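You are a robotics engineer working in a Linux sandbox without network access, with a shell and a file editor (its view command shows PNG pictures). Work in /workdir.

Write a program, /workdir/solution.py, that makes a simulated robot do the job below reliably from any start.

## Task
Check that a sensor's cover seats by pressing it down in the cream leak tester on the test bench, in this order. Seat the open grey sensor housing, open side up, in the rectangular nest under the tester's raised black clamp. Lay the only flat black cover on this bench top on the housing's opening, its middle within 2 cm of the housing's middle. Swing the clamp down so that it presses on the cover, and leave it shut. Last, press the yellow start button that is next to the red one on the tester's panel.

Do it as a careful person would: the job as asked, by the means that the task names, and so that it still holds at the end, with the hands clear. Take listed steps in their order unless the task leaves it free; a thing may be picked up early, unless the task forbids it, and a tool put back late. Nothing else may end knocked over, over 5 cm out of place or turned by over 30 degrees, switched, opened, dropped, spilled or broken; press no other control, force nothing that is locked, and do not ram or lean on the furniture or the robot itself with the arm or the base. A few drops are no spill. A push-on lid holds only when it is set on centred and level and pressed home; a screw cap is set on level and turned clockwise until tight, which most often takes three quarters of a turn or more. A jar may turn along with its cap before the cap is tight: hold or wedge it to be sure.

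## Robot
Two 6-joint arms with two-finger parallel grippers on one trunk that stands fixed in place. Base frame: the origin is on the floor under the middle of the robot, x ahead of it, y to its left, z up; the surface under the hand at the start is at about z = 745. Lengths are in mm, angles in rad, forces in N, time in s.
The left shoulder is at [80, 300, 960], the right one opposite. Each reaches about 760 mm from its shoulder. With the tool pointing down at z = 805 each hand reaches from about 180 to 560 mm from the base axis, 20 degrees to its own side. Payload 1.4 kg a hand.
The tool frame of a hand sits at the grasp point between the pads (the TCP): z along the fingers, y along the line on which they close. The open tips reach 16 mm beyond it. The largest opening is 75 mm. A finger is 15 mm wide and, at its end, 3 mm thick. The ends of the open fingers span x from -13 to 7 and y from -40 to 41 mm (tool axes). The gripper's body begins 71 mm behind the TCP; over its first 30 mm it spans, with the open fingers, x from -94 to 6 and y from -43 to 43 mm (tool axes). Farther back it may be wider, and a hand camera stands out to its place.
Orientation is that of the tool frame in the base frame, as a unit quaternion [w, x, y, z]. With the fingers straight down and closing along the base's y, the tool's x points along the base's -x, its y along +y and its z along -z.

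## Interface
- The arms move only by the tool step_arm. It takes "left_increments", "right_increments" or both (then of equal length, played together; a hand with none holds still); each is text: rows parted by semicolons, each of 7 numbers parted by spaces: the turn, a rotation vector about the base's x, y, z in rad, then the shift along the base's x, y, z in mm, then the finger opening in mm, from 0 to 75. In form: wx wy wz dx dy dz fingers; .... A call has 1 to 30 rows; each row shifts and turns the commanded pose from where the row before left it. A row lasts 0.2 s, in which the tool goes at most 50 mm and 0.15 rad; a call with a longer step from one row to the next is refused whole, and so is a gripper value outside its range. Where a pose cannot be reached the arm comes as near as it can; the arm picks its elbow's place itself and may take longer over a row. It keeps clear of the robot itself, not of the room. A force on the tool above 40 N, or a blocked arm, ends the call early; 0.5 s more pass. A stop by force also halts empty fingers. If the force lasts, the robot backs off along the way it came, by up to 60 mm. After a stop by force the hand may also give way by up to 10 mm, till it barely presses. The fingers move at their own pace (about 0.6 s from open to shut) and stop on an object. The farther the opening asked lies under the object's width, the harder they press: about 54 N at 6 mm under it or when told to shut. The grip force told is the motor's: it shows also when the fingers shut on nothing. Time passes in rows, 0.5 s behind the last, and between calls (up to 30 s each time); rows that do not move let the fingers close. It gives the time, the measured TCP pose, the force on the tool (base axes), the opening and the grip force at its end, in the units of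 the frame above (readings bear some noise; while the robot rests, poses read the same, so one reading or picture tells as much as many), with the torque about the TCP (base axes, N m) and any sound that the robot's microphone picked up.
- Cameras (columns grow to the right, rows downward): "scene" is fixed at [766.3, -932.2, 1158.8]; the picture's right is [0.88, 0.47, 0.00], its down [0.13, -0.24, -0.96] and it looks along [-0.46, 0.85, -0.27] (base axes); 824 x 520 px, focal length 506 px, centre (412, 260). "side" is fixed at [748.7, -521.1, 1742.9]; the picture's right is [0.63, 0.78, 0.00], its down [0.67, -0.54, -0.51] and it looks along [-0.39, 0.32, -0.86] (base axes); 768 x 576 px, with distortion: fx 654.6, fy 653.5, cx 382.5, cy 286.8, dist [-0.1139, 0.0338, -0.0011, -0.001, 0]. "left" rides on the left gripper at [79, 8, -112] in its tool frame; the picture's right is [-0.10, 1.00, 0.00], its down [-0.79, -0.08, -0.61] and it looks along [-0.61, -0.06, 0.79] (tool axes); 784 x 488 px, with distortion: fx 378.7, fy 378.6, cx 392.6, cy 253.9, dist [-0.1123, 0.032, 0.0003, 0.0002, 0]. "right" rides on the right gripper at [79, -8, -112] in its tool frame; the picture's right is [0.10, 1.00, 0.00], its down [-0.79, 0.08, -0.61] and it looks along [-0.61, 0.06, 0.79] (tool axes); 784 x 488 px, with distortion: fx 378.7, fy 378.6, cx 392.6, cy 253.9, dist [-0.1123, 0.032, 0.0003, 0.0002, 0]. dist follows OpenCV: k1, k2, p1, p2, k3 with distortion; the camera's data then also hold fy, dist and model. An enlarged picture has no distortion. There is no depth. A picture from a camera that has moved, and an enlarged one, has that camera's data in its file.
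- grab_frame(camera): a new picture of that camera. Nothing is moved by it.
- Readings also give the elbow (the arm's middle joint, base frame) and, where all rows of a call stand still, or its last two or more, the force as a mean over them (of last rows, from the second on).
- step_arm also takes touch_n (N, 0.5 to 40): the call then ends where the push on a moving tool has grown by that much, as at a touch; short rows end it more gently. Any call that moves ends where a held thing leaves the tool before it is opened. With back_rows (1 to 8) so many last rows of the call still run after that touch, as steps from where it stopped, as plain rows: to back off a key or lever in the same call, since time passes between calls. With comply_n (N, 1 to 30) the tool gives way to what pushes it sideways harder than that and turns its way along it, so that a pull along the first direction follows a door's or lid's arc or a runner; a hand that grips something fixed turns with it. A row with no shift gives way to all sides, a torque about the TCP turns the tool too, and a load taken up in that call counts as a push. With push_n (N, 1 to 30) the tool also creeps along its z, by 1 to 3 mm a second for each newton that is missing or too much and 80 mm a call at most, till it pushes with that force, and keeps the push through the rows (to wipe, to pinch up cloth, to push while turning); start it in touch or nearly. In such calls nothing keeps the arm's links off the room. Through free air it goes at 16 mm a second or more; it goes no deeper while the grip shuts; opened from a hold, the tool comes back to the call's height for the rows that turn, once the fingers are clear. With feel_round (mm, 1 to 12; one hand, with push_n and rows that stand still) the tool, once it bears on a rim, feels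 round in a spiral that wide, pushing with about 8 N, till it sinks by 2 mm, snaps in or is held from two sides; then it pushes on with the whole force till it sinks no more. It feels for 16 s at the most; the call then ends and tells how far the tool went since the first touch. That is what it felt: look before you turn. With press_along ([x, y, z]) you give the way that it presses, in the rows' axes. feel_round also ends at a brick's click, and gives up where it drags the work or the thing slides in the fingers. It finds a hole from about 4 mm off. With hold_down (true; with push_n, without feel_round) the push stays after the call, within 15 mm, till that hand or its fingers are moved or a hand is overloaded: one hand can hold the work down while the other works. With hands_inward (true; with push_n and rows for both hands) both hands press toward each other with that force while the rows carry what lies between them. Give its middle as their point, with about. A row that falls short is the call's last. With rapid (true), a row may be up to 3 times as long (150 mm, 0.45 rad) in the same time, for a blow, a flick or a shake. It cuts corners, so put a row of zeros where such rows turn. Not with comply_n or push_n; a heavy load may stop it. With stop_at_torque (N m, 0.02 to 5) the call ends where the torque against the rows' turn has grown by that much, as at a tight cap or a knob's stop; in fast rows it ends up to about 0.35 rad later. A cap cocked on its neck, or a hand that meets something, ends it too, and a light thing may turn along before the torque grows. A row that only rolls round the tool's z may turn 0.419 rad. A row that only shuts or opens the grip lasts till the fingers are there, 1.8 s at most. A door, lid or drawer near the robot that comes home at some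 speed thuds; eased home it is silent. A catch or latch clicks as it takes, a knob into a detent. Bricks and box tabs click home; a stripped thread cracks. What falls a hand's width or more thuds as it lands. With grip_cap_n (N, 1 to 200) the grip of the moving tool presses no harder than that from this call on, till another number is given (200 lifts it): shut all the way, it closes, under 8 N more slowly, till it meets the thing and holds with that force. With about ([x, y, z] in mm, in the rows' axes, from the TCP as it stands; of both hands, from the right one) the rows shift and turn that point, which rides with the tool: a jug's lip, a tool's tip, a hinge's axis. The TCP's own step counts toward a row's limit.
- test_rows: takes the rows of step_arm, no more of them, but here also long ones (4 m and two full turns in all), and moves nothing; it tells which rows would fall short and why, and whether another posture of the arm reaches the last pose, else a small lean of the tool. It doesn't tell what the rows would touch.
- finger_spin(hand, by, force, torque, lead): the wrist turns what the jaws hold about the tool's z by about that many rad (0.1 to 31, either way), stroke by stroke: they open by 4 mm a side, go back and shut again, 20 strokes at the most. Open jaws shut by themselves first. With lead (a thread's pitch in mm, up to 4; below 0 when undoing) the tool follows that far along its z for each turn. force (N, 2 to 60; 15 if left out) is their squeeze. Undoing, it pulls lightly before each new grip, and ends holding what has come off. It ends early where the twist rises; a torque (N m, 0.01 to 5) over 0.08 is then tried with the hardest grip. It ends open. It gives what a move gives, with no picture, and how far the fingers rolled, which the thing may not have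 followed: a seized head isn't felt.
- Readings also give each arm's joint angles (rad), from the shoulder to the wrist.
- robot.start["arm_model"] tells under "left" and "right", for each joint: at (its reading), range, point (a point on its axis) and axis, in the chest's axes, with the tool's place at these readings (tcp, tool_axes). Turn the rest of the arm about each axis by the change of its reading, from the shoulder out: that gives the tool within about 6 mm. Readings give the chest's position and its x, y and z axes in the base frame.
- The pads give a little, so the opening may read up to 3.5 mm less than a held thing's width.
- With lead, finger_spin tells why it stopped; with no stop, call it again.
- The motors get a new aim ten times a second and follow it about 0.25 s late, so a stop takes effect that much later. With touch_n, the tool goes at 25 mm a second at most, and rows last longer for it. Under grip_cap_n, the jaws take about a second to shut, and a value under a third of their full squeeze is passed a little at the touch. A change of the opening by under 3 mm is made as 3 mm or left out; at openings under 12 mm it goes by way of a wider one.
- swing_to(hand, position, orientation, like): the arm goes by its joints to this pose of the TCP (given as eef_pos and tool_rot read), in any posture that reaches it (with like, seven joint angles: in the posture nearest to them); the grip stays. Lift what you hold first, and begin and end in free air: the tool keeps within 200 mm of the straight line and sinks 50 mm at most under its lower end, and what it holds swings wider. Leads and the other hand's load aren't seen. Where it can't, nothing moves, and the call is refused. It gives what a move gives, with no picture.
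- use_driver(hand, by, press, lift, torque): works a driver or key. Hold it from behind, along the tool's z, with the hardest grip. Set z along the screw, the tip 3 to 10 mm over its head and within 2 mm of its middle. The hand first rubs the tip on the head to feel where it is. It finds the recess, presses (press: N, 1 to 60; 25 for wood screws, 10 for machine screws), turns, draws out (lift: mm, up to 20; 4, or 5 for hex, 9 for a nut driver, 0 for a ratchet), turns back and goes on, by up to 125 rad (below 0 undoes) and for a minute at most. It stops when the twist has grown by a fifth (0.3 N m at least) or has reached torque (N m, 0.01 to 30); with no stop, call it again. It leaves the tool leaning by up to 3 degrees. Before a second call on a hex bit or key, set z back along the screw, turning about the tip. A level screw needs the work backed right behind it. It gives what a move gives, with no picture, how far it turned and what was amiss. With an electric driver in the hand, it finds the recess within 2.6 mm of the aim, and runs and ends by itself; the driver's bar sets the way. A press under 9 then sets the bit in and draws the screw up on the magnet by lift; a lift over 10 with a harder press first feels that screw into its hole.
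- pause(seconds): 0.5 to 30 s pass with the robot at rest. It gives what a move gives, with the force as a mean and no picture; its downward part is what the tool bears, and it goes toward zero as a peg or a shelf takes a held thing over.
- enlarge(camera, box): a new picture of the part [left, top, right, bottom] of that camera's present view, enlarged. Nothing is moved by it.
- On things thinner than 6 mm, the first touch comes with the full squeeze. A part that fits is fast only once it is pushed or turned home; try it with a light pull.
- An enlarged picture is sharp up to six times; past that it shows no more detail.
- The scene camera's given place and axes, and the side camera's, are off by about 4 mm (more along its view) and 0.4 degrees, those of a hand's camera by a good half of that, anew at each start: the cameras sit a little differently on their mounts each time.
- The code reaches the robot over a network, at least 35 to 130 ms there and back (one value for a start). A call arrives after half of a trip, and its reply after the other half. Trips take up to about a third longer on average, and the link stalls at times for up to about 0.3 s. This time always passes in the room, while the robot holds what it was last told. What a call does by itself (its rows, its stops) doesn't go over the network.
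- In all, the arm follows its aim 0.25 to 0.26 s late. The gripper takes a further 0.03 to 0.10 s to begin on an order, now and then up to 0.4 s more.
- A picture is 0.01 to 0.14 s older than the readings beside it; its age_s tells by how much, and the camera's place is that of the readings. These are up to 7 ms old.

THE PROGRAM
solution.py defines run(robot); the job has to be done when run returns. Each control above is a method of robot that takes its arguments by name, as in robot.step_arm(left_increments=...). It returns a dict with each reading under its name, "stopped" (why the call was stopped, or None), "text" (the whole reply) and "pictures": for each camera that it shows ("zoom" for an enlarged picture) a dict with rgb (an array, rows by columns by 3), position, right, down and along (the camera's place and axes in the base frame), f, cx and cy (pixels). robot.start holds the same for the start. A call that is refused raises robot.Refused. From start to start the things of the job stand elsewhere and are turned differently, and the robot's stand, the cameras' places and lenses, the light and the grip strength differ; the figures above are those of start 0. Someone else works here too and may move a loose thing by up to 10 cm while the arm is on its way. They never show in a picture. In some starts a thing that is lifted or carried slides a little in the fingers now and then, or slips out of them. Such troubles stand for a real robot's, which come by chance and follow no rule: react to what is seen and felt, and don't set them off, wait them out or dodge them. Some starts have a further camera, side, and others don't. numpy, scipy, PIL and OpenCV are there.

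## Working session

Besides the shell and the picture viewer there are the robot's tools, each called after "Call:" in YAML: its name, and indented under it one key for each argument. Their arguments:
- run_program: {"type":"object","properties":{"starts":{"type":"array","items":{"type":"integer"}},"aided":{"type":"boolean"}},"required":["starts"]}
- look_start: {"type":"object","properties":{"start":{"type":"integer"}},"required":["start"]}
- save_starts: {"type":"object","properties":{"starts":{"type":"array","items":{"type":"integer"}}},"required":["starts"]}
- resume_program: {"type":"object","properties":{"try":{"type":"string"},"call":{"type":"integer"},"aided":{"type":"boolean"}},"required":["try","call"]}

Start 0 reads:
clock: 0.0
left_eef_pos: [305.4, 299.5, 885.5]
left_tool_rot: [0.0, 0.004, 1.0, 0.003]
left_ft_force: [-0.4, 0.3, -0.1]
left_moment: [-0.01, 0.0, -0.01]
left_gripper_width: 74.9
left_grasp_force: 0.1
left_joint angles: [0.005, 0.138, 0.0, 2.063, 0.942, 1.576, -0.003]
left_elbow: [116.1, 299.9, 1222.1]
right_eef_pos: [397.7, -300.0, 885.0]
right_tool_rot: [0.003, -0.002, 1.0, 0.003]
right_ft_force: [0.1, 0.8, 0.3]
right_moment: [-0.01, -0.01, 0.0]
right_gripper_width: 74.9
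right_grasp_force: 0.1
right_joint angles: [-0.002, 0.466, 0.0, 1.628, 1.042, 1.566, -0.005]
right_elbow: [198.8, -300.2, 1196.0]
chest position: [0.1, -0.0, 960.1]
chest axes: [[1.0, 0.0, 0.0], [0.0, 1.0, 0.0], [0.0, 0.0, 1.0]]
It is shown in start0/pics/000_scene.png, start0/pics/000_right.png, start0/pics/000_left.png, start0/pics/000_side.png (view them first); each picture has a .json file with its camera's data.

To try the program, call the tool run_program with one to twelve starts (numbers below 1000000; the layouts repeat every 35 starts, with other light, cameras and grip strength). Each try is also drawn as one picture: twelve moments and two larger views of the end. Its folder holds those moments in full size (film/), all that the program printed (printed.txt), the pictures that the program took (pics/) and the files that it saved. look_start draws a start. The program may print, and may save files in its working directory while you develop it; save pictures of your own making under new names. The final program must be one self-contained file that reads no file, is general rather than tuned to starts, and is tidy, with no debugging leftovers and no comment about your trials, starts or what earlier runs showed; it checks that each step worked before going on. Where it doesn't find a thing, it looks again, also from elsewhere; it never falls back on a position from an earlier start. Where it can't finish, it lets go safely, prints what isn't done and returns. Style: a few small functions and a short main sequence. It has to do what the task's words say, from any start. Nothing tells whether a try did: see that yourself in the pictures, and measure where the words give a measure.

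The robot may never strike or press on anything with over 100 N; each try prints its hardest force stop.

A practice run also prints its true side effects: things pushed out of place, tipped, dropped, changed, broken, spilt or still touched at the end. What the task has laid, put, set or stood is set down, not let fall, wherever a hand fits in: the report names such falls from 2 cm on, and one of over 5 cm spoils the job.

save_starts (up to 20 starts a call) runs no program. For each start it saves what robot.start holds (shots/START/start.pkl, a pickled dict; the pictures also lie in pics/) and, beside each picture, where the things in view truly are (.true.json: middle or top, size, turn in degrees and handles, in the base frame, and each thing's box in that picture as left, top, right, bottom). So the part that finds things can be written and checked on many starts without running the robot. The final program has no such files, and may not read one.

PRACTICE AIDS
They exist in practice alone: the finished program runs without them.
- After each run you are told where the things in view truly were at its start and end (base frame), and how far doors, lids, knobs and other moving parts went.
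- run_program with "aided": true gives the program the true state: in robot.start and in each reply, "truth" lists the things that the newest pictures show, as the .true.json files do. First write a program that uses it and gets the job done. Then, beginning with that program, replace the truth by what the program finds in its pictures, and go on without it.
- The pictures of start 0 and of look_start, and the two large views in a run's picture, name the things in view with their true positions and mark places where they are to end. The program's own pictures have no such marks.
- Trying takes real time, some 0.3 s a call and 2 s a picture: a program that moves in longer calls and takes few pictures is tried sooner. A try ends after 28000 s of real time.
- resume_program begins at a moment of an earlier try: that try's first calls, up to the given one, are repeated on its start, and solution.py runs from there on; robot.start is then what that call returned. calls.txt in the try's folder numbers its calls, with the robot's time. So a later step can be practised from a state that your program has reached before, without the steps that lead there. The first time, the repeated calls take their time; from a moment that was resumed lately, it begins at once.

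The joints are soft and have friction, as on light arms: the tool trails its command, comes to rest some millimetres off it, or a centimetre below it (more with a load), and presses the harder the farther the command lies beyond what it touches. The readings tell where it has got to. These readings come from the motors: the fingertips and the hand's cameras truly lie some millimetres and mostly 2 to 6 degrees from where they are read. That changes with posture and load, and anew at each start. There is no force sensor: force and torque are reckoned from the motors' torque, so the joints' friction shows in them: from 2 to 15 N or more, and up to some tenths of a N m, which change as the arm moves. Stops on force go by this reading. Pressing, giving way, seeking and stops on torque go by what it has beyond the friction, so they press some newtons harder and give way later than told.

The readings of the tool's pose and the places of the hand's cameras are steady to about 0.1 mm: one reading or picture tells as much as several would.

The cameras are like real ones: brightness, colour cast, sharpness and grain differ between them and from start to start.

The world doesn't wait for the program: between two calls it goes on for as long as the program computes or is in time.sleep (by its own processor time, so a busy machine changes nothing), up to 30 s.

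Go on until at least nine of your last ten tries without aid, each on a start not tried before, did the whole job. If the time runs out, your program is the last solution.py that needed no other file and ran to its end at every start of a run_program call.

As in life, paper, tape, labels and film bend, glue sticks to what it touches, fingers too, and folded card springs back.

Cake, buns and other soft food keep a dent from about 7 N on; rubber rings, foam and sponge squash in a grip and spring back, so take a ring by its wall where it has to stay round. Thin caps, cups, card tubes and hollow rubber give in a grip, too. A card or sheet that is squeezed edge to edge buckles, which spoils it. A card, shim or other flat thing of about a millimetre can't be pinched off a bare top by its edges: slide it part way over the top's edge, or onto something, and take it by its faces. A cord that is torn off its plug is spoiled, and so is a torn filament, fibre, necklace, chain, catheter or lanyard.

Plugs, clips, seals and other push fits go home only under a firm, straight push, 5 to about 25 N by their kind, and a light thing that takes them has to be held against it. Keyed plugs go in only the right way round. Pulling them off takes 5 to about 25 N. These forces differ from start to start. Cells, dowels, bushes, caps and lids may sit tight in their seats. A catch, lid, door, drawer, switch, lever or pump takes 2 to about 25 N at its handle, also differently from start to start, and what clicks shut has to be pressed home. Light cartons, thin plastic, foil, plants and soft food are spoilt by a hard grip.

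```bash
cd /workdir; ls -laR . | head -50; cat start0/pics/*.json; nproc; free -g; python3 -c "import cv2, scipy, numpy; print(cv2.__version__, scipy.__version__, numpy.__version__)"
```

```text
.:
total 16
drwxr-xr-x  4 agent agent 4096 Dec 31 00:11 .
drwxr-xr-x 22 root  root  4096 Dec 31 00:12 ..
drwxr-xr-x  2 agent agent 4096 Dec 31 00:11 pics
drwxr-xr-x  3 agent agent 4096 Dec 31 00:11 start0

./pics:
total 8
drwxr-xr-x 2 agent agent 4096 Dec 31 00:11 .
drwxr-xr-x 4 agent agent 4096 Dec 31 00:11 ..

./start0:
total 12
drwxr-xr-x 3 agent agent 4096 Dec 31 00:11 .
drwxr-xr-x 4 agent agent 4096 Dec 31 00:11 ..
drwxr-xr-x 2 agent agent 4096 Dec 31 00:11 pics

./start0/pics:
total 2084
drwxr-xr-x 2 agent agent   4096 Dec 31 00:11 .
drwxr-xr-x 3 agent agent   4096 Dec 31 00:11 ..
-rw-r--r-- 1 agent agent    270 Jan  1  1970 000_left.json
-rw-r--r-- 1 agent agent 442920 Jan  1  1970 000_left.png
-rw-r--r-- 1 agent agent    273 Jan  1  1970 000_right.json
-rw-r--r-- 1 agent agent 418913 Jan  1  1970 000_right.png
-rw-r--r-- 1 agent agent    196 Jan  1  1970 000_scene.json
-rw-r--r-- 1 agent agent 693432 Jan  1  1970 000_scene.png
-rw-r--r-- 1 agent agent    271 Jan  1  1970 000_side.json
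-rw-r--r-- 1 agent agent 544183 Jan  1  1970 000_side.png
{"position": [226.4, 308.2, 996.6], "right": [0.1066, 0.9943, 0.0058], "down": [0.7872, -0.088, 0.6104], "along": [0.6075, -0.0605, -0.792], "f": 378.7, "cx": 392.6, "cy": 253.9, "fy": 378.6, "dist": [-0.1123, 0.032, 0.0003, 0.0002, 0], "model": "radial", "age_s": 0.03}{"position": [317.7, -309.7, 995.3], "right": [-0.1013, 0.9949, 0.0063], "down": [0.7846, 0.0761, 0.6153], "along": [0.6117, 0.0673, -0.7882], "f": 378.7, "cx": 392.6, "cy": 253.9, "fy": 378.6, "dist": [-0.1123, 0.032, 0.0003, 0.0002, 0], "model": "radial", "age_s": 0.042}{"position": [766.3, -932.2, 1158.8], "right": [0.8807, 0.4737, 0.0], "down": [0.1269, -0.2359, -0.9635], "along": [-0.4564, 0.8485, -0.2678], "f": 505.9, "cx": 412.0, "cy": 260.0, "age_s": 0.097}{"position": [748.7, -521.1, 1742.9], "right": [0.6256, 0.7801, 0.0], "down": [0.6733, -0.54, -0.505], "along": [-0.394, 0.3159, -0.8631], "f": 654.6, "cx": 382.5, "cy": 286.8, "fy": 653.5, "dist": [-0.1139, 0.0338, -0.0011, -0.001, 0], "model": "radial", "age_s": 0.074}2
               total        used        free      shared  buff/cache   available
Mem:               3           0           3           0           0           3
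Swap:              0           0           0
4.12.0 1.16.1 2.3.5
```

View /workdir/start0/pics/000_scene.png

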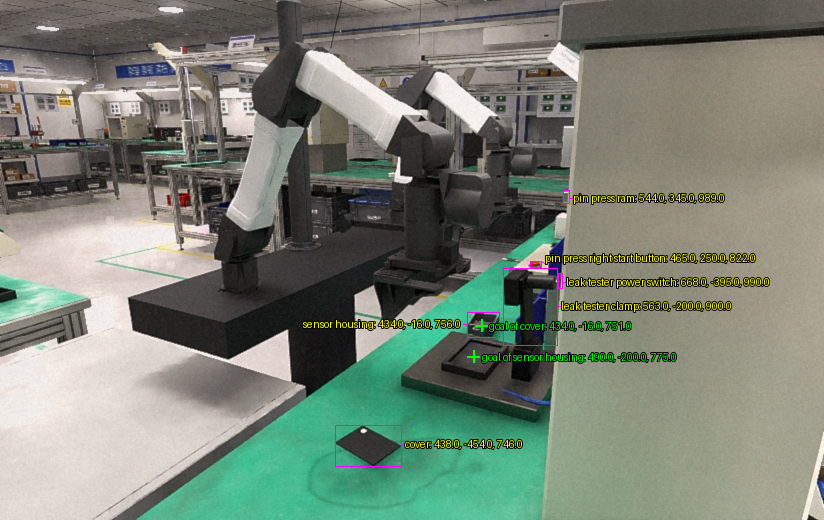

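View /workdir/start0/pics/000_side.png

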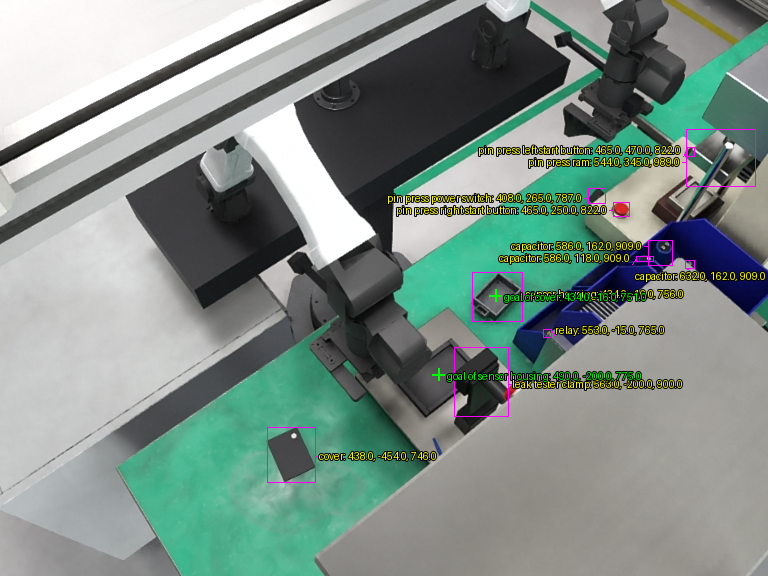

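View /workdir/start0/pics/000_left.png

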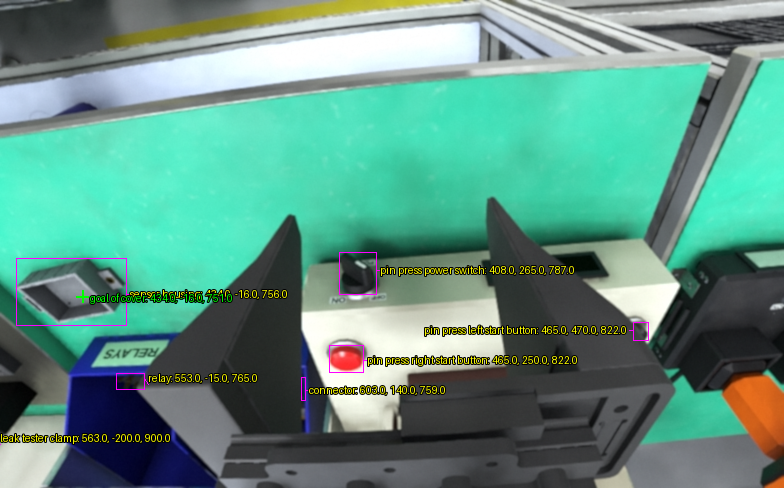

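View /workdir/start0/pics/000_right.png

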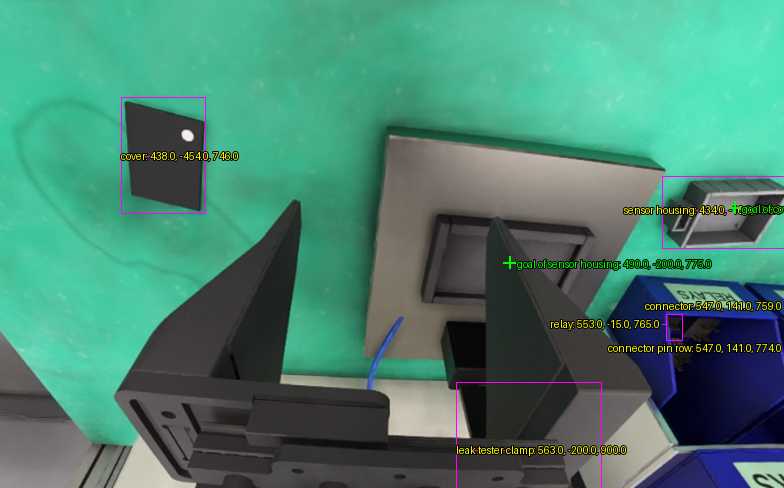

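Call:
save_starts:
  starts: [0,1,2,3,4,5,6,7,8,9,10,11,12,13,14,15,16,17,18,19]

```text
shots/0: start.pkl, pics/000_scene.true.json, pics/000_right.true.json, pics/000_left.true.json, pics/000_side.true.json
shots/1: start.pkl, pics/000_scene.true.json, pics/000_right.true.json, pics/000_left.true.json, pics/000_side.true.json
shots/2: start.pkl, pics/000_scene.true.json, pics/000_right.true.json, pics/000_left.true.json, pics/000_side.true.json
shots/3: start.pkl, pics/000_scene.true.json, pics/000_right.true.json, pics/000_left.true.json, pics/000_side.true.json
shots/4: start.pkl, pics/000_scene.true.json, pics/000_right.true.json, pics/000_left.true.json, pics/000_side.true.json
shots/5: start.pkl, pics/000_scene.true.json, pics/000_right.true.json, pics/000_left.true.json, pics/000_side.true.json
shots/6: start.pkl, pics/000_scene.true.json, pics/000_right.true.json, pics/000_left.true.json, pics/000_side.true.json
shots/7: start.pkl, pics/000_scene.true.json, pics/000_right.true.json, pics/000_left.true.json, pics/000_side.true.json
shots/8: start.pkl, pics/000_scene.true.json, pics/000_right.true.json, pics/000_left.true.json, pics/000_side.true.json
shots/9: start.pkl, pics/000_scene.true.json, pics/000_right.true.json, pics/000_left.true.json, pics/000_side.true.json
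shots/10: start.pkl, pics/000_scene.true.json, pics/000_right.true.json, pics/000_left.true.json, pics/000_side.true.json
shots/11: start.pkl, pics/000_scene.true.json, pics/000_right.true.json, pics/000_left.true.json, pics/000_side.true.json
shots/12: start.pkl, pics/000_scene.true.json, pics/000_right.true.json, pics/000_left.true.json, pics/000_side.true.json
shots/13: start.pkl, pics/000_scene.true.json, pics/000_right.true.json, pics/000_left.true.json, pics/000_side.true.json
shots/14: start.pkl, pics/000_scene.true.json, pics/000_right.true.json, pics/000_left.true.json, pics/000_side.true.json
shots/15: start.pkl, pics/000_scene.true.json, pics/000_right.true.json, pics/000_left.true.json, pics/000_side.true.json
shots/16: start.pkl, pics/000_scene.true.json, pics/000_right.true.json, pics/000_left.true.json, pics/000_side.true.json
shots/17: start.pkl, pics/000_scene.true.json, pics/000_right.true.json, pics/000_left.true.json, pics/000_side.true.json
shots/18: start.pkl, pics/000_scene.true.json, pics/000_right.true.json, pics/000_left.true.json, pics/000_side.true.json
shots/19: start.pkl, pics/000_scene.true.json, pics/000_right.true.json, pics/000_left.true.json, pics/000_side.true.json
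```

Call:
look_start:
  start: 1

```text
clock: 0.0
left_eef_pos: [306.1, 300.0, 884.3]
left_tool_rot: [0.002, 0.004, 1.0, 0.003]
left_ft_force: [-0.3, -0.4, -0.2]
left_moment: [0.0, -0.01, 0.01]
left_gripper_width: 75.0
left_grasp_force: 0.0
left_joint angles: [0.005, 0.14, 0.0, 2.066, 0.934, 1.576, -0.003]
left_elbow: [117.1, 299.9, 1221.2]
right_eef_pos: [398.5, -297.7, 884.2]
right_tool_rot: [0.003, -0.004, 1.0, 0.003]
right_ft_force: [-0.4, -0.3, -0.3]
right_moment: [0.0, 0.02, 0.02]
right_gripper_width: 75.0
right_grasp_force: 0.0
right_joint angles: [0.003, 0.466, 0.0, 1.63, 1.038, 1.564, -0.003]
right_elbow: [199.1, -298.9, 1196.0]
chest position: [0.0, -0.0, 960.1]
chest axes: [[1.0, 0.0, 0.0], [0.0, 1.0, 0.0], [0.0, 0.0, 1.0]]
pictures: runs/002_start1/pics/000_scene.png, runs/002_start1/pics/000_right.png, runs/002_start1/pics/000_left.png, runs/002_start1/pics/000_side.png
```

Call:
save_starts:
  starts: [20,21,22,23,24,25,26,27,28,29,30,31,32,33,34,35,36,37,38,39]

```text
shots/20: start.pkl, pics/000_scene.true.json, pics/000_right.true.json, pics/000_left.true.json, pics/000_side.true.json
shots/21: start.pkl, pics/000_scene.true.json, pics/000_right.true.json, pics/000_left.true.json, pics/000_side.true.json
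shots/22: start.pkl, pics/000_scene.true.json, pics/000_right.true.json, pics/000_left.true.json, pics/000_side.true.json
shots/23: start.pkl, pics/000_scene.true.json, pics/000_right.true.json, pics/000_left.true.json, pics/000_side.true.json
shots/24: start.pkl, pics/000_scene.true.json, pics/000_right.true.json, pics/000_left.true.json, pics/000_side.true.json
shots/25: start.pkl, pics/000_scene.true.json, pics/000_right.true.json, pics/000_left.true.json, pics/000_side.true.json
shots/26: start.pkl, pics/000_scene.true.json, pics/000_right.true.json, pics/000_left.true.json, pics/000_side.true.json
shots/27: start.pkl, pics/000_scene.true.json, pics/000_right.true.json, pics/000_left.true.json, pics/000_side.true.json
shots/28: start.pkl, pics/000_scene.true.json, pics/000_right.true.json, pics/000_left.true.json, pics/000_side.true.json
shots/29: start.pkl, pics/000_scene.true.json, pics/000_right.true.json, pics/000_left.true.json, pics/000_side.true.json
shots/30: start.pkl, pics/000_scene.true.json, pics/000_right.true.json, pics/000_left.true.json, pics/000_side.true.json
shots/31: start.pkl, pics/000_scene.true.json, pics/000_right.true.json, pics/000_left.true.json, pics/000_side.true.json
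shots/32: start.pkl, pics/000_scene.true.json, pics/000_right.true.json, pics/000_left.true.json, pics/000_side.true.json
shots/33: start.pkl, pics/000_scene.true.json, pics/000_right.true.json, pics/000_left.true.json, pics/000_side.true.json
shots/34: start.pkl, pics/000_scene.true.json, pics/000_right.true.json, pics/000_left.true.json, pics/000_side.true.json
shots/35: start.pkl, pics/000_scene.true.json, pics/000_right.true.json, pics/000_left.true.json, pics/000_side.true.json
shots/36: start.pkl, pics/000_scene.true.json, pics/000_right.true.json, pics/000_left.true.json, pics/000_side.true.json
shots/37: start.pkl, pics/000_scene.true.json, pics/000_right.true.json, pics/000_left.true.json, pics/000_side.true.json
shots/38: start.pkl, pics/000_scene.true.json, pics/000_right.true.json, pics/000_left.true.json, pics/000_side.true.json
shots/39: start.pkl, pics/000_scene.true.json, pics/000_right.true.json, pics/000_left.true.json, pics/000_side.true.json
```

```bash
cd /workdir; ls shots/0 shots/0/pics; cat shots/0/pics/000_right.true.json; echo; cat shots/0/pics/000_scene.true.json; python3 -c "
import pickle
s=pickle.load(open('shots/0/start.pkl','rb'))
for k,v in s.items():
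    if k=='pictures':
        for c,p in v.items(): print(c,{a:(b if a!='rgb' else b.shape) for a,b in p.items()})
    else: print(k,repr(v))
"
```

```text
shots/0:
pics
start.pkl

shots/0/pics:
000_left.json
000_left.png
000_left.true.json
000_right.json
000_right.png
000_right.true.json
000_scene.json
000_scene.png
000_scene.true.json
000_side.json
000_side.png
000_side.true.json
{"time_s": 0.0, "things": [{"name": "sensor housing", "centre": [434.0, -16.0, 756.0], "size": [96.0, 52.0, 22.0], "yaw": -81.0, "tilt": 0, "foot_top_z": [745.0, 767.0], "box": [662, 176, 793, 248]}, {"name": "leak tester nest", "top": [490.0, -200.0, 775.0], "size": [102.0, 60.0], "yaw": -90.0}, {"name": "cover", "centre": [438.0, -454.0, 746.0], "size": [72.0, 52.0, 3.0], "yaw": -12.0, "tilt": 0, "foot_top_z": [745.0, 748.0], "box": [121, 97, 205, 213]}, {"name": "leak tester clamp", "centre": [563.0, -200.0, 900.0], "handles": [[596.0, -200.0, 923.0]], "moves": "turns", "axis": [0.0, 1.0, 0.0], "pivot": [575.0, -200.0, 826.0], "now": 85.0, "shut_open": [0.0, 85.0], "box": [456, 382, 601, 522]}, {"name": "pin press power switch", "centre": [408.0, 265.0, 787.0], "handles": [[404.0, 265.0, 787.0]], "moves": "turns", "axis": [1.0, 0.0, 0.0], "pivot": [420.0, 265.0, 787.0], "now": 0.0, "shut_open": [0.0, 90.0]}, {"name": "pin press right start button", "centre": [465.0, 250.0, 822.0], "handles": [[465.0, 250.0, 827.0]], "moves": "slides", "axis": [0.0, 0.0, -1.0], "now": -0.0, "shut_open": [0.0, 5.0]}, {"name": "pin press left start button", "centre": [465.0, 470.0, 822.0], "handles": [[465.0, 470.0, 827.0]], "moves": "slides", "axis": [0.0, 0.0, -1.0], "now": -0.0, "shut_open": [0.0, 5.0]}, {"name": "pin press ram", "centre": [544.0, 345.0, 989.0], "moves": "slides", "axis": [0.0, 0.0, -1.0],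 "now": -0.0, "shut_open": [0.0, 68.0]}, {"name": "leak tester power switch", "centre": [668.0, -395.0, 990.0], "handles": [[664.0, -395.0, 990.0]], "moves": "turns", "axis": [1.0, 0.0, 0.0], "pivot": [680.0, -395.0, 990.0], "now": 90.0, "shut_open": [0.0, 90.0]}, {"name": "connector pin row", "centre": [547.0, 141.0, 774.0], "moves": "slides", "axis": [0.0, 0.0, -1.0], "now": 0.0, "shut_open": [0.0, 6.0], "box": [789, 324, 805, 334]}, {"name": "capacitor", "centre": [586.0, 162.0, 909.0], "size": [24.0, 24.0, 40.0], "yaw": -89.0, "tilt": 0, "foot_top_z": [889.0, 929.0]}, {"name": "connector", "centre": [547.0, 141.0, 759.0], "size": [56.0, 32.0, 22.0], "yaw": -88.0, "tilt": 0, "foot_top_z": [748.0, 770.0], "box": [787, 320, 805, 335]}, {"name": "capacitor", "centre": [586.0, 118.0, 909.0], "size": [24.0, 24.0, 40.0], "yaw": -88.0, "tilt": 0, "foot_top_z": [889.0, 929.0]}, {"name": "relay", "centre": [553.0, -15.0, 765.0], "size": [28.0, 28.0, 34.0], "yaw": -91.0, "tilt": 0, "foot_top_z": [748.0, 782.0], "box": [666, 314, 682, 340]}, {"name": "capacitor", "centre": [632.0, 162.0, 909.0], "size": [24.0, 24.0, 40.0], "yaw": -88.0, "tilt": 0, "foot_top_z": [889.0, 929.0]}, {"name": "connector", "centre": [603.0, 140.0, 759.0], "size": [56.0, 32.0, 22.0], "yaw": -88.0, "tilt": 0, "foot_top_z": [748.0, 770.0]}]}
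{"time_s": 0.0, "things": [{"name": "sensor housing", "centre": [434.0, -16.0, 756.0], "size": [96.0, 52.0, 22.0], "yaw": -81.0, "tilt": 0, "foot_top_z": [745.0, 767.0], "box": [467, 312, 499, 337]}, {"name": "leak tester nest", "top": [490.0, -200.0, 775.0], "size": [102.0, 60.0], "yaw": -90.0}, {"name": "cover", "centre": [438.0, -454.0, 746.0], "size": [72.0, 52.0, 3.0], "yaw": -12.0, "tilt": 0, "foot_top_z": [745.0, 748.0], "box": [335, 425, 401, 466]}, {"name": "leak tester clamp", "centre": [563.0, -200.0, 900.0], "handles": [[596.0, -200.0, 923.0]], "moves": "turns", "axis": [0.0, 1.0, 0.0], "pivot": [575.0, -200.0, 826.0], "now": 85.0, "shut_open": [0.0, 85.0], "box": [503, 268, 557, 345]}, {"name": "pin press power switch", "centre": [408.0, 265.0, 787.0], "handles": [[404.0, 265.0, 787.0]], "moves": "turns", "axis": [1.0, 0.0, 0.0], "pivot": [420.0, 265.0, 787.0], "now": 0.0, "shut_open": [0.0, 90.0]}, {"name": "pin press right start button", "centre": [465.0, 250.0, 822.0], "handles": [[465.0, 250.0, 827.0]], "moves": "slides", "axis": [0.0, 0.0, -1.0], "now": -0.0, "shut_open": [0.0, 5.0], "box": [530, 261, 541, 267]}, {"name": "pin press left start button", "centre": [465.0, 470.0, 822.0], "handles": [[465.0, 470.0, 827.0]], "moves": "slides", "axis": [0.0, 0.0, -1.0], "now": -0.0, "shut_open": [0.0, 5.0]}, {"name": "pin press ram", "centre": [544.0, 345.0, 989.0], "moves": "slides", "axis": [0.0, 0.0, -1.0], "now": -0.0, "shut_open": [0.0, 68.0], "box": [563, 190, 569, 203]}, {"name": "leak tester power switch", "centre": [668.0, -395.0, 990.0], "handles": [[664.0, -395.0, 990.0]], "moves": "turns", "axis": [1.0, 0.0, 0.0], "pivot": [680.0, -395.0, 990.0], "now": 90.0, "shut_open": [0.0, 90.0], "box": [558, 273, 562, 288]}, {"name": "connector pin row", "centre":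 [547.0, 141.0, 774.0], "moves": "slides", "axis": [0.0, 0.0, -1.0], "now": 0.0, "shut_open": [0.0, 6.0]}, {"name": "capacitor", "centre": [586.0, 162.0, 909.0], "size": [24.0, 24.0, 40.0], "yaw": -89.0, "tilt": 0, "foot_top_z": [889.0, 929.0]}, {"name": "connector", "centre": [547.0, 141.0, 759.0], "size": [56.0, 32.0, 22.0], "yaw": -88.0, "tilt": 0, "foot_top_z": [748.0, 770.0]}, {"name": "capacitor", "centre": [586.0, 118.0, 909.0], "size": [24.0, 24.0, 40.0], "yaw": -88.0, "tilt": 0, "foot_top_z": [889.0, 929.0]}, {"name": "relay", "centre": [553.0, -15.0, 765.0], "size": [28.0, 28.0, 34.0], "yaw": -91.0, "tilt": 0, "foot_top_z": [748.0, 782.0]}, {"name": "capacitor", "centre": [632.0, 162.0, 909.0], "size": [24.0, 24.0, 40.0], "yaw": -88.0, "tilt": 0, "foot_top_z": [889.0, 929.0]}, {"name": "connector", "centre": [603.0, 140.0, 759.0], "size": [56.0, 32.0, 22.0], "yaw": -88.0, "tilt": 0, "foot_top_z": [748.0, 770.0]}]}stopped None
text 'clock: 0.0\nleft_eef_pos: [305.4, 299.5, 885.5]\nleft_tool_rot: [0.0, 0.004, 1.0, 0.003]\nleft_ft_force: [-0.4, 0.3, -0.1]\nleft_moment: [-0.01, 0.0, -0.01]\nleft_gripper_width: 74.9\nleft_grasp_force: 0.1\nleft_joint angles: [0.005, 0.138, 0.0, 2.063, 0.942, 1.576, -0.003]\nleft_elbow: [116.1, 299.9, 1222.1]\nright_eef_pos: [397.7, -300.0, 885.0]\nright_tool_rot: [0.003, -0.002, 1.0, 0.003]\nright_ft_force: [0.1, 0.8, 0.3]\nright_moment: [-0.01, -0.01, 0.0]\nright_gripper_width: 74.9\nright_grasp_force: 0.1\nright_joint angles: [-0.002, 0.466, 0.0, 1.628, 1.042, 1.566, -0.005]\nright_elbow: [198.8, -300.2, 1196.0]\nchest position: [0.1, -0.0, 960.1]\nchest axes: [[1.0, 0.0, 0.0], [0.0, 1.0, 0.0], [0.0, 0.0, 1.0]]'
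clock 0.0
left_eef_pos [305.4, 299.5, 885.5]
left_tool_rot [0.0, 0.004, 1.0, 0.003]
left_ft_force [-0.4, 0.3, -0.1]
left_moment [-0.01, 0.0, -0.01]
left_gripper_width 74.9
left_grasp_force 0.1
left_joint angles [0.005, 0.138, 0.0, 2.063, 0.942, 1.576, -0.003]
left_elbow [116.1, 299.9, 1222.1]
right_eef_pos [397.7, -300.0, 885.0]
right_tool_rot [0.003, -0.002, 1.0, 0.003]
right_ft_force [0.1, 0.8, 0.3]
right_moment [-0.01, -0.01, 0.0]
right_gripper_width 74.9
right_grasp_force 0.1
right_joint angles [-0.002, 0.466, 0.0, 1.628, 1.042, 1.566, -0.005]
right_elbow [198.8, -300.2, 1196.0]
chest position [0.1, -0.0, 960.1]
chest axes [[1.0, 0.0, 0.0], [0.0, 1.0, 0.0], [0.0, 0.0, 1.0]]
scene {'position': array([ 766.3, -932.2, 1158.8]), 'right': array([0.8807, 0.4737, 0.    ]), 'down': array([ 0.1269, -0.2359, -0.9635]), 'along': array([-0.4564,  0.8485, -0.2678]), 'f': 505.9, 'cx': 412.0, 'cy': 260.0, 'age_s': 0.097, 'rgb': (520, 824, 3)}
right {'position': array([ 317.7, -309.7,  995.3]), 'right': array([-0.1013,  0.9949,  0.0063]), 'down': array([0.7846, 0.0761, 0.6153]), 'along': array([ 0.6117,  0.0673, -0.7882]), 'f': 378.7, 'cx': 392.6, 'cy': 253.9, 'fy': 378.6, 'dist': array([-0.1123,  0.032 ,  0.0003,  0.0002,  0.    ]), 'model': 'radial', 'age_s': 0.042, 'rgb': (488, 784, 3)}
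left {'position': array([226.4, 308.2, 996.6]), 'right': array([0.1066, 0.9943, 0.0058]), 'down': array([ 0.7872, -0.088 ,  0.6104]), 'along': array([ 0.6075, -0.0605, -0.792 ]), 'f': 378.7, 'cx': 392.6, 'cy': 253.9, 'fy': 378.6, 'dist': array([-0.1123,  0.032 ,  0.0003,  0.0002,  0.    ]), 'model': 'radial', 'age_s': 0.03, 'rgb': (488, 784, 3)}
side {'position': array([ 748.7, -521.1, 1742.9]), 'right': array([0.6256, 0.7801, 0.    ]), 'down': array([ 0.6733, -0.54  , -0.505 ]), 'along': array([-0.394 ,  0.3159, -0.8631]), 'f': 654.6, 'cx': 382.5, 'cy': 286.8, 'fy': 653.5, 'dist': array([-0.1139,  0.0338, -0.0011, -0.001 ,  0.    ]), 'model': 'radial', 'age_s': 0.074, 'rgb': (576, 768, 3)}
arm_model {'left': {'at': [0.00611, 0.13736, 0.0, 2.06315, 0.94178, 1.57586, -0.00332], 'range': [[-2.58309, 3.01942], [-1.53589, 2.05949], [0.0, 0.0], [0.03491, 3.05433], [-1.53589, 1.53589], [0.03491, 3.10669], [-2.05949, 2.05949]], 'point': [[60.0, 300.0, -40.9], [80.0, 299.9, 0.0], [80.0, 299.9, 0.0], [116.2, 299.6, 261.5], [349.5, 298.2, 165.7], [388.9, 298.0, 91.7], [349.4, 298.4, 56.4]], 'axis': [[0.0, 0.0, -1.0], [0.0061, 1.0, 0.0], [0.0, 0.0, 0.0], [0.0061, 1.0, 0.0], [0.0061, 1.0, 0.0], [1.0, -0.0061, -0.0007], [0.0007, -0.0051, 1.0]], 'slides': [False, False, False, False, False, False, False], 'tcp': [305.3, 299.5, -74.6], 'tool_axes': [[-1.0, 0.0094, 0.0007], [0.0094, 0.9999, 0.0051], [-0.0007, 0.0051, -1.0]]}, 'right': {'at': [-0.00157, 0.466, 0.0, 1.62857, 1.04266, 1.56521, -0.00541], 'range': [[-2.58309, 3.01942], [-1.53589, 2.05949], [0.0, 0.0], [0.03491, 3.05433], [-1.53589, 1.53589], [0.03491, 3.10669], [-2.05949, 2.05949]], 'point': [[60.0, -300.0, -40.9], [80.0, -300.0, 0.0], [80.0, -300.0, 0.0], [198.6, -300.2, 235.9], [440.8, -300.6, 165.3], [480.6, -300.7, 91.5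], [441.3, -300.4, 56.0]], 'axis': [[0.0, 0.0, 1.0], [0.0016, 1.0, 0.0], [0.0, 0.0, 0.0], [0.0016, 1.0, 0.0], [0.0016, 1.0, 0.0], [-1.0, 0.0016, -0.0044], [0.0044, 0.0057, -1.0]], 'slides': [False, False, False, False, False, False, False], 'tcp': [397.8, -299.9, -75.2], 'tool_axes': [[-1.0, -0.0037, -0.0045], [-0.0038, 1.0, 0.0056], [0.0044, 0.0057, -1.0]]}}
```

```bash
cd /workdir; mkdir -p dev; cat > dev/summ.py <<'E'
import json,glob,pickle,numpy as np
for s in range(40):
    T={}
    for f in glob.glob(f'shots/{s}/pics/*.true.json'):
        for t in json.load(open(f))['things']: T[t['name']]=t
    st=pickle.load(open(f'shots/{s}/start.pkl','rb'))
    h=T.get('sensor housing',{});c=T.get('cover',{});n=T.get('leak tester nest',{});k=T.get('leak tester clamp',{})
    print(s,'H',h.get('centre'),h.get('yaw'),h.get('size'),'C',c.get('centre'),c.get('yaw'),c.get('size'),'N',n.get('top'),n.get('yaw'),n.get('size'),'piv',k.get('pivot'),k.get('now'))
    print('    R',st['right_eef_pos'],'L',st['left_eef_pos'],list(st['pictures']),[ (x,T[x]['centre']) for x in T if 'leak' in x and 'nest' not in x and 'clamp' not in x])
E
python3 dev/summ.py; python3 - <<'E'
import json,glob,collections
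C=collections.Counter()
for f in glob.glob('/workdir/shots/*/pics/*.true.json'):
    for t in json.load(open(f))['things']: C[t['name']]+=1
print(C)
E
```

```text
0 H [434.0, -16.0, 756.0] -81.0 [96.0, 52.0, 22.0] C [438.0, -454.0, 746.0] -12.0 [72.0, 52.0, 3.0] N [490.0, -200.0, 775.0] -90.0 [102.0, 60.0] piv [575.0, -200.0, 826.0] 85.0
    R [397.7, -300.0, 885.0] L [305.4, 299.5, 885.5] ['scene', 'right', 'left', 'side'] [('leak tester power switch', [668.0, -395.0, 990.0])]
1 H [314.0, 88.0, 756.0] -85.0 [96.0, 52.0, 22.0] C [448.0, -464.0, 746.0] -62.0 [72.0, 52.0, 3.0] N [490.0, -200.0, 775.0] -90.0 [102.0, 60.0] piv [575.0, -200.0, 826.0] 85.0
    R [398.5, -297.7, 884.2] L [306.1, 300.0, 884.3] ['scene', 'right', 'left', 'side'] [('leak tester start button', [673.0, -235.0, 995.0]), ('leak tester power switch', [668.0, -395.0, 990.0])]
2 H [412.0, 115.0, 756.0] -95.0 [96.0, 52.0, 22.0] C [357.0, -359.0, 746.0] -84.0 [72.0, 52.0, 3.0] N [490.0, -150.0, 775.0] -90.0 [102.0, 60.0] piv [575.0, -150.0, 826.0] 85.0
    R [399.3, -300.1, 884.9] L [305.9, 297.5, 885.4] ['scene', 'right', 'left', 'side'] [('leak tester start button', [673.0, -185.0, 995.0]), ('leak tester power switch', [668.0, -345.0, 990.0])]
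3 H [493.0, 17.0, 756.0] -151.0 [96.0, 52.0, 22.0] C [504.0, -435.0, 746.0] -1.0 [72.0, 52.0, 3.0] N [540.0, -150.0, 775.0] -90.0 [102.0, 60.0] piv [625.0, -150.0, 826.0] 85.0
    R [394.4, -302.7, 884.6] L [393.8, 297.9, 891.6] ['scene', 'right', 'left', 'side'] [('leak tester start button', [723.0, -185.0, 995.0])]
4 H [374.0, -85.0, 756.0] -156.0 [96.0, 52.0, 22.0] C [393.0, -364.0, 746.0] -22.0 [72.0, 52.0, 3.0] N [540.0, -200.0, 775.0] -90.0 [102.0, 60.0] piv [625.0, -200.0, 826.0] 85.0
    R [397.8, -300.7, 884.8] L [397.7, 297.8, 885.8] ['scene', 'right', 'left', 'side'] [('leak tester start button', [723.0, -235.0, 995.0]), ('leak tester power switch', [718.0, -395.0, 990.0])]
5 H [435.0, 132.0, 756.0] -100.0 [96.0, 52.0, 22.0] C [441.0, -317.0, 746.0] -152.0 [72.0, 52.0, 3.0] N [540.0, -150.0, 775.0] -90.0 [102.0, 60.0] piv [625.0, -150.0, 826.0] 85.0
    R [397.1, -300.6, 884.5] L [398.0, 300.4, 885.7] ['scene', 'right', 'left', 'side'] [('leak tester start button', [723.0, -185.0, 995.0])]
6 H [386.0, -51.0, 756.0] -89.0 [96.0, 52.0, 22.0] C [386.0, -466.0, 746.0] -166.0 [72.0, 52.0, 3.0] N [540.0, -150.0, 775.0] -90.0 [102.0, 60.0] piv [625.0, -150.0, 826.0] 85.0
    R [397.4, -300.0, 884.7] L [398.1, 299.3, 885.7] ['scene', 'right', 'left', 'side'] [('leak tester start button', [723.0, -185.0, 995.0])]
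7 H [477.0, 90.0, 756.0] -38.0 [96.0, 52.0, 22.0] C [413.0, -415.0, 746.0] 52.0 [72.0, 52.0, 3.0] N [540.0, -150.0, 775.0] -90.0 [102.0, 60.0] piv [625.0, -150.0, 826.0] 85.0
    R [397.3, -302.9, 884.3] L [398.6, 303.3, 886.1] ['scene', 'right', 'left', 'side'] [('leak tester start button', [723.0, -185.0, 995.0])]
8 H [502.0, 86.0, 756.0] -132.0 [96.0, 52.0, 22.0] C [378.0, -219.0, 746.0] -112.0 [72.0, 52.0, 3.0] N [540.0, -100.0, 775.0] -90.0 [102.0, 60.0] piv [625.0, -100.0, 826.0] 85.0
    R [396.6, -299.8, 884.3] L [397.4, 302.8, 884.9] ['scene', 'right', 'left', 'side'] [('leak tester start button', [723.0, -135.0, 995.0])]
9 H [446.0, 63.0, 756.0] -119.0 [96.0, 52.0, 22.0] C [465.0, -334.0, 746.0] 165.0 [72.0, 52.0, 3.0] N [540.0, -150.0, 775.0] -90.0 [102.0, 60.0] piv [625.0, -150.0, 826.0] 85.0
    R [394.1, -299.6, 884.5] L [396.8, 299.5, 884.5] ['scene', 'right', 'left', 'side'] [('leak tester start button', [723.0, -185.0, 995.0])]
10 H [323.0, 42.0, 756.0] -43.0 [96.0, 52.0, 22.0] C [342.0, -381.0, 746.0] -167.0 [72.0, 52.0, 3.0] N [490.0, -150.0, 775.0] -90.0 [102.0, 60.0] piv [575.0, -150.0, 826.0] 85.0
    R [397.6, -299.9, 884.8] L [304.9, 302.5, 884.9] ['scene', 'right', 'left', 'side'] [('leak tester start button', [673.0, -185.0, 995.0]), ('leak tester power switch', [668.0, -345.0, 990.0])]
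11 H [402.0, 132.0, 756.0] 173.0 [96.0, 52.0, 22.0] C [343.0, -523.0, 746.0] 68.0 [72.0, 52.0, 3.0] N [490.0, -200.0, 775.0] -90.0 [102.0, 60.0] piv [575.0, -200.0, 826.0] 85.0
    R [397.5, -298.8, 884.6] L [305.3, 300.1, 885.3] ['scene', 'right', 'left', 'side'] [('leak tester start button', [673.0, -235.0, 995.0]), ('leak tester power switch', [668.0, -395.0, 990.0])]
12 H [467.0, 150.0, 756.0] 29.0 [96.0, 52.0, 22.0] C [469.0, -362.0, 746.0] -138.0 [72.0, 52.0, 3.0] N [540.0, -100.0, 775.0] -90.0 [102.0, 60.0] piv [625.0, -100.0, 826.0] 85.0
    R [398.4, -299.3, 884.0] L [393.9, 299.7, 892.1] ['scene', 'right', 'left', 'side'] [('leak tester start button', [723.0, -135.0, 995.0])]
13 H [441.0, 100.0, 756.0] -18.0 [96.0, 52.0, 22.0] C [462.0, -314.0, 746.0] -157.0 [72.0, 52.0, 3.0] N [540.0, -100.0, 775.0] -90.0 [102.0, 60.0] piv [625.0, -100.0, 826.0] 85.0
    R [393.8, -300.6, 884.2] L [398.0, 301.0, 884.5] ['scene', 'right', 'left', 'side'] [('leak tester start button', [723.0, -135.0, 995.0])]
14 H [402.0, 112.0, 756.0] -78.0 [96.0, 52.0, 22.0] C [510.0, -302.0, 746.0] -133.0 [72.0, 52.0, 3.0] N [540.0, -150.0, 775.0] -90.0 [102.0, 60.0] piv [625.0, -150.0, 826.0] 85.0
    R [397.4, -299.2, 884.4] L [397.9, 300.7, 886.1] ['scene', 'right', 'left', 'side'] [('leak tester start button', [723.0, -185.0, 995.0]), ('leak tester power switch', [718.0, -345.0, 990.0])]
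15 H [489.0, 219.0, 756.0] 46.0 [96.0, 52.0, 22.0] C [380.0, -183.0, 746.0] -127.0 [72.0, 52.0, 3.0] N [540.0, -100.0, 775.0] -90.0 [102.0, 60.0] piv [625.0, -100.0, 826.0] 85.0
    R [397.6, -302.5, 884.6] L [394.1, 301.1, 891.0] ['scene', 'right', 'left', 'side'] [('leak tester start button', [723.0, -135.0, 995.0])]
16 H [393.0, 142.0, 756.0] -7.0 [96.0, 52.0, 22.0] C [365.0, -345.0, 746.0] 7.0 [72.0, 52.0, 3.0] N [540.0, -150.0, 775.0] -90.0 [102.0, 60.0] piv [625.0, -150.0, 826.0] 85.0
    R [398.4, -300.7, 884.6] L [398.7, 300.4, 885.8] ['scene', 'right', 'left', 'side'] [('leak tester start button', [723.0, -185.0, 995.0])]
17 H [420.0, 8.0, 756.0] -166.0 [96.0, 52.0, 22.0] C [398.0, -382.0, 746.0] -49.0 [72.0, 52.0, 3.0] N [540.0, -150.0, 775.0] -90.0 [102.0, 60.0] piv [625.0, -150.0, 826.0] 85.0
    R [398.1, -300.9, 884.5] L [398.1, 301.3, 885.8] ['scene', 'right', 'left', 'side'] []
18 H [398.0, 130.0, 756.0] -150.0 [96.0, 52.0, 22.0] C [396.0, -394.0, 746.0] 59.0 [72.0, 52.0, 3.0] N [490.0, -150.0, 775.0] -90.0 [102.0, 60.0] piv [575.0, -150.0, 826.0] 85.0
    R [399.0, -302.8, 884.5] L [306.8, 299.7, 884.7] ['scene', 'right', 'left', 'side'] []
19 H [423.0, 170.0, 756.0] -27.0 [96.0, 52.0, 22.0] C [493.0, -396.0, 746.0] -97.0 [72.0, 52.0, 3.0] N [540.0, -100.0, 775.0] -90.0 [102.0, 60.0] piv [625.0, -100.0, 826.0] 85.0
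    R [396.5, -299.1, 884.3] L [399.5, 299.5, 885.1] ['scene', 'right', 'left', 'side'] [('leak tester start button', [723.0, -135.0, 995.0])]
20 H [415.0, -13.0, 756.0] -38.0 [96.0, 52.0, 22.0] C [422.0, -385.0, 746.0] -130.0 [72.0, 52.0, 3.0] N [490.0, -200.0, 775.0] -90.0 [102.0, 60.0] piv [575.0, -200.0, 826.0] 85.0
    R [397.6, -302.7, 884.6] L [305.2, 299.9, 884.9] ['scene', 'right', 'left', 'side'] [('leak tester power switch', [668.0, -395.0, 990.0])]
21 H [478.0, 118.0, 756.0] 125.0 [96.0, 52.0, 22.0] C [370.0, -380.0, 746.0] -124.0 [72.0, 52.0, 3.0] N [540.0, -100.0, 775.0] -90.0 [102.0, 60.0] piv [625.0, -100.0, 826.0] 85.0
    R [395.2, -300.4, 884.8] L [398.2, 299.5, 885.5] ['scene', 'right', 'left', 'side'] [('leak tester start button', [723.0, -135.0, 995.0])]
22 H [407.0, 86.0, 756.0] -152.0 [96.0, 52.0, 22.0] C [407.0, -427.0, 746.0] -39.0 [72.0, 52.0, 3.0] N [490.0, -150.0, 775.0] -90.0 [102.0, 60.0] piv [575.0, -150.0, 826.0] 85.0
    R [397.2, -300.6, 884.5] L [306.1, 300.6, 884.8] ['scene', 'right', 'left', 'side'] [('leak tester start button', [673.0, -185.0, 995.0]), ('leak tester power switch', [668.0, -345.0, 990.0])]
23 H [383.0, -31.0, 756.0] -160.0 [96.0, 52.0, 22.0] C [473.0, -377.0, 746.0] -85.0 [72.0, 52.0, 3.0] N [540.0, -200.0, 775.0] -90.0 [102.0, 60.0] piv [625.0, -200.0, 826.0] 85.0
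    R [397.5, -300.7, 884.8] L [398.2, 296.7, 885.5] ['scene', 'right', 'left', 'side'] [('leak tester start button', [723.0, -235.0, 995.0])]
24 H [409.0, -83.0, 756.0] 89.0 [96.0, 52.0, 22.0] C [495.0, -468.0, 746.0] 49.0 [72.0, 52.0, 3.0] N [540.0, -150.0, 775.0] -90.0 [102.0, 60.0] piv [625.0, -150.0, 826.0] 85.0
    R [398.5, -303.1, 884.5] L [393.9, 299.9, 889.8] ['scene', 'right', 'left', 'side'] [('leak tester start button', [723.0, -185.0, 995.0]), ('leak tester power switch', [718.0, -345.0, 990.0])]
25 H [451.0, 204.0, 756.0] -113.0 [96.0, 52.0, 22.0] C [482.0, -274.0, 746.0] -3.0 [72.0, 52.0, 3.0] N [540.0, -100.0, 775.0] -90.0 [102.0, 60.0] piv [625.0, -100.0, 826.0] 85.0
    R [397.2, -299.3, 884.3] L [398.0, 301.4, 885.1] ['scene', 'right', 'left', 'side'] [('leak tester start button', [723.0, -135.0, 995.0])]
26 H [472.0, 171.0, 756.0] -42.0 [96.0, 52.0, 22.0] C [377.0, -342.0, 746.0] -170.0 [72.0, 52.0, 3.0] N [540.0, -100.0, 775.0] -90.0 [102.0, 60.0] piv [625.0, -100.0, 826.0] 85.0
    R [399.0, -299.5, 884.3] L [394.0, 297.1, 887.5] ['scene', 'right', 'left', 'side'] [('leak tester start button', [723.0, -135.0, 995.0])]
27 H [400.0, 131.0, 756.0] 22.0 [96.0, 52.0, 22.0] C [372.0, -257.0, 746.0] -125.0 [72.0, 52.0, 3.0] N [540.0, -150.0, 775.0] -90.0 [102.0, 60.0] piv [625.0, -150.0, 826.0] 85.0
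    R [394.1, -300.7, 884.2] L [396.9, 296.9, 884.9] ['scene', 'right', 'left', 'side'] [('leak tester power switch', [718.0, -345.0, 990.0])]
28 H [455.0, -66.0, 756.0] 29.0 [96.0, 52.0, 22.0] C [469.0, -408.0, 746.0] 155.0 [72.0, 52.0, 3.0] N [540.0, -200.0, 775.0] -90.0 [102.0, 60.0] piv [625.0, -200.0, 826.0] 85.0
    R [397.9, -298.9, 884.8] L [394.0, 300.3, 887.4] ['scene', 'right', 'left', 'side'] [('leak tester start button', [723.0, -235.0, 995.0]), ('leak tester power switch', [718.0, -395.0, 990.0])]
29 H [493.0, 95.0, 756.0] 108.0 [96.0, 52.0, 22.0] C [388.0, -461.0, 746.0] -124.0 [72.0, 52.0, 3.0] N [540.0, -150.0, 775.0] -90.0 [102.0, 60.0] piv [625.0, -150.0, 826.0] 85.0
    R [397.1, -300.0, 884.5] L [397.0, 300.9, 885.7] ['scene', 'right', 'left', 'side'] [('leak tester start button', [723.0, -185.0, 995.0])]
30 H [391.0, -138.0, 756.0] 124.0 [96.0, 52.0, 22.0] C [416.0, -442.0, 746.0] -179.0 [72.0, 52.0, 3.0] N [540.0, -200.0, 775.0] -90.0 [102.0, 60.0] piv [625.0, -200.0, 826.0] 85.0
    R [393.8, -299.8, 884.6] L [397.7, 300.2, 885.9] ['scene', 'right', 'left', 'side'] [('leak tester start button', [723.0, -235.0, 995.0]), ('leak tester power switch', [718.0, -395.0, 990.0])]
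31 H [445.0, 103.0, 756.0] -74.0 [96.0, 52.0, 22.0] C [367.0, -233.0, 746.0] -30.0 [72.0, 52.0, 3.0] N [540.0, -100.0, 775.0] -90.0 [102.0, 60.0] piv [625.0, -100.0, 826.0] 85.0
    R [398.5, -302.7, 885.4] L [397.3, 303.2, 886.0] ['scene', 'right', 'left', 'side'] [('leak tester start button', [723.0, -135.0, 995.0])]
32 H [418.0, 71.0, 756.0] -118.0 [96.0, 52.0, 22.0] C [401.0, -291.0, 746.0] 179.0 [72.0, 52.0, 3.0] N [490.0, -150.0, 775.0] -90.0 [102.0, 60.0] piv [575.0, -150.0, 826.0] 85.0
    R [394.9, -300.5, 884.9] L [311.2, 298.9, 888.5] ['scene', 'right', 'left', 'side'] [('leak tester start button', [673.0, -185.0, 995.0]), ('leak tester power switch', [668.0, -345.0, 990.0])]
33 H [446.0, 133.0, 756.0] 35.0 [96.0, 52.0, 22.0] C [461.0, -302.0, 746.0] 58.0 [72.0, 52.0, 3.0] N [540.0, -150.0, 775.0] -90.0 [102.0, 60.0] piv [625.0, -150.0, 826.0] 85.0
    R [397.5, -299.1, 884.2] L [397.7, 302.1, 885.9] ['scene', 'right', 'left', 'side'] [('leak tester start button', [723.0, -185.0, 995.0])]
34 H [333.0, 167.0, 756.0] 179.0 [96.0, 52.0, 22.0] C [358.0, -213.0, 746.0] -74.0 [72.0, 52.0, 3.0] N [490.0, -150.0, 775.0] -90.0 [102.0, 60.0] piv [575.0, -150.0, 826.0] 85.0
    R [398.9, -299.3, 884.8] L [306.8, 298.4, 885.1] ['scene', 'right', 'left', 'side'] [('leak tester power switch', [668.0, -345.0, 990.0])]
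35 H [434.0, -16.0, 756.0] -81.0 [96.0, 52.0, 22.0] C [438.0, -454.0, 746.0] -12.0 [72.0, 52.0, 3.0] N [490.0, -200.0, 775.0] -90.0 [102.0, 60.0] piv [575.0, -200.0, 826.0] 85.0
    R [397.7, -302.7, 884.4] L [305.4, 300.4, 885.3] ['scene', 'right', 'left', 'side'] [('leak tester start button', [673.0, -235.0, 995.0]), ('leak tester power switch', [668.0, -395.0, 990.0])]
36 H [314.0, 88.0, 756.0] -85.0 [96.0, 52.0, 22.0] C [448.0, -464.0, 746.0] -62.0 [72.0, 52.0, 3.0] N [490.0, -200.0, 775.0] -90.0 [102.0, 60.0] piv [575.0, -200.0, 826.0] 85.0
    R [398.2, -300.5, 884.0] L [311.6, 299.7, 887.2] ['scene', 'right', 'left', 'side'] [('leak tester start button', [673.0, -235.0, 995.0]), ('leak tester power switch', [668.0, -395.0, 990.0])]
37 H [412.0, 115.0, 756.0] -95.0 [96.0, 52.0, 22.0] C [357.0, -359.0, 746.0] -84.0 [72.0, 52.0, 3.0] N [490.0, -150.0, 775.0] -90.0 [102.0, 60.0] piv [575.0, -150.0, 826.0] 85.0
    R [398.5, -301.3, 884.8] L [306.0, 299.9, 885.3] ['scene', 'right', 'left', 'side'] [('leak tester start button', [673.0, -185.0, 995.0]), ('leak tester power switch', [668.0, -345.0, 990.0])]
38 H [493.0, 17.0, 756.0] -151.0 [96.0, 52.0, 22.0] C [504.0, -435.0, 746.0] -1.0 [72.0, 52.0, 3.0] N [540.0, -150.0, 775.0] -90.0 [102.0, 60.0] piv [625.0, -150.0, 826.0] 85.0
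    R [394.4, -300.8, 884.5] L [394.1, 299.7, 891.5] ['scene', 'right', 'left', 'side'] [('leak tester start button', [723.0, -185.0, 995.0])]
39 H [374.0, -85.0, 756.0] -156.0 [96.0, 52.0, 22.0] C [393.0, -364.0, 746.0] -22.0 [72.0, 52.0, 3.0] N [540.0, -200.0, 775.0] -90.0 [102.0, 60.0] piv [625.0, -200.0, 826.0] 85.0
    R [397.9, -300.7, 884.6] L [397.9, 299.7, 885.7] ['scene', 'right', 'left', 'side'] [('leak tester start button', [723.0, -235.0, 995.0]), ('leak tester power switch', [718.0, -395.0, 990.0])]
Counter({'capacitor': 292, 'connector pin row': 280, 'connector': 236, 'sensor housing': 160, 'leak tester nest': 160, 'cover': 160, 'leak tester clamp': 160, 'pin press power switch': 160, 'pin press right start button': 160, 'parts bin': 156, 'pin press ram': 152, 'pin press left start button': 152, 'leak tester start button': 136, 'relay': 80, 'leak tester power switch': 76, 'heat sink': 28, 'spare scanner': 12})
```

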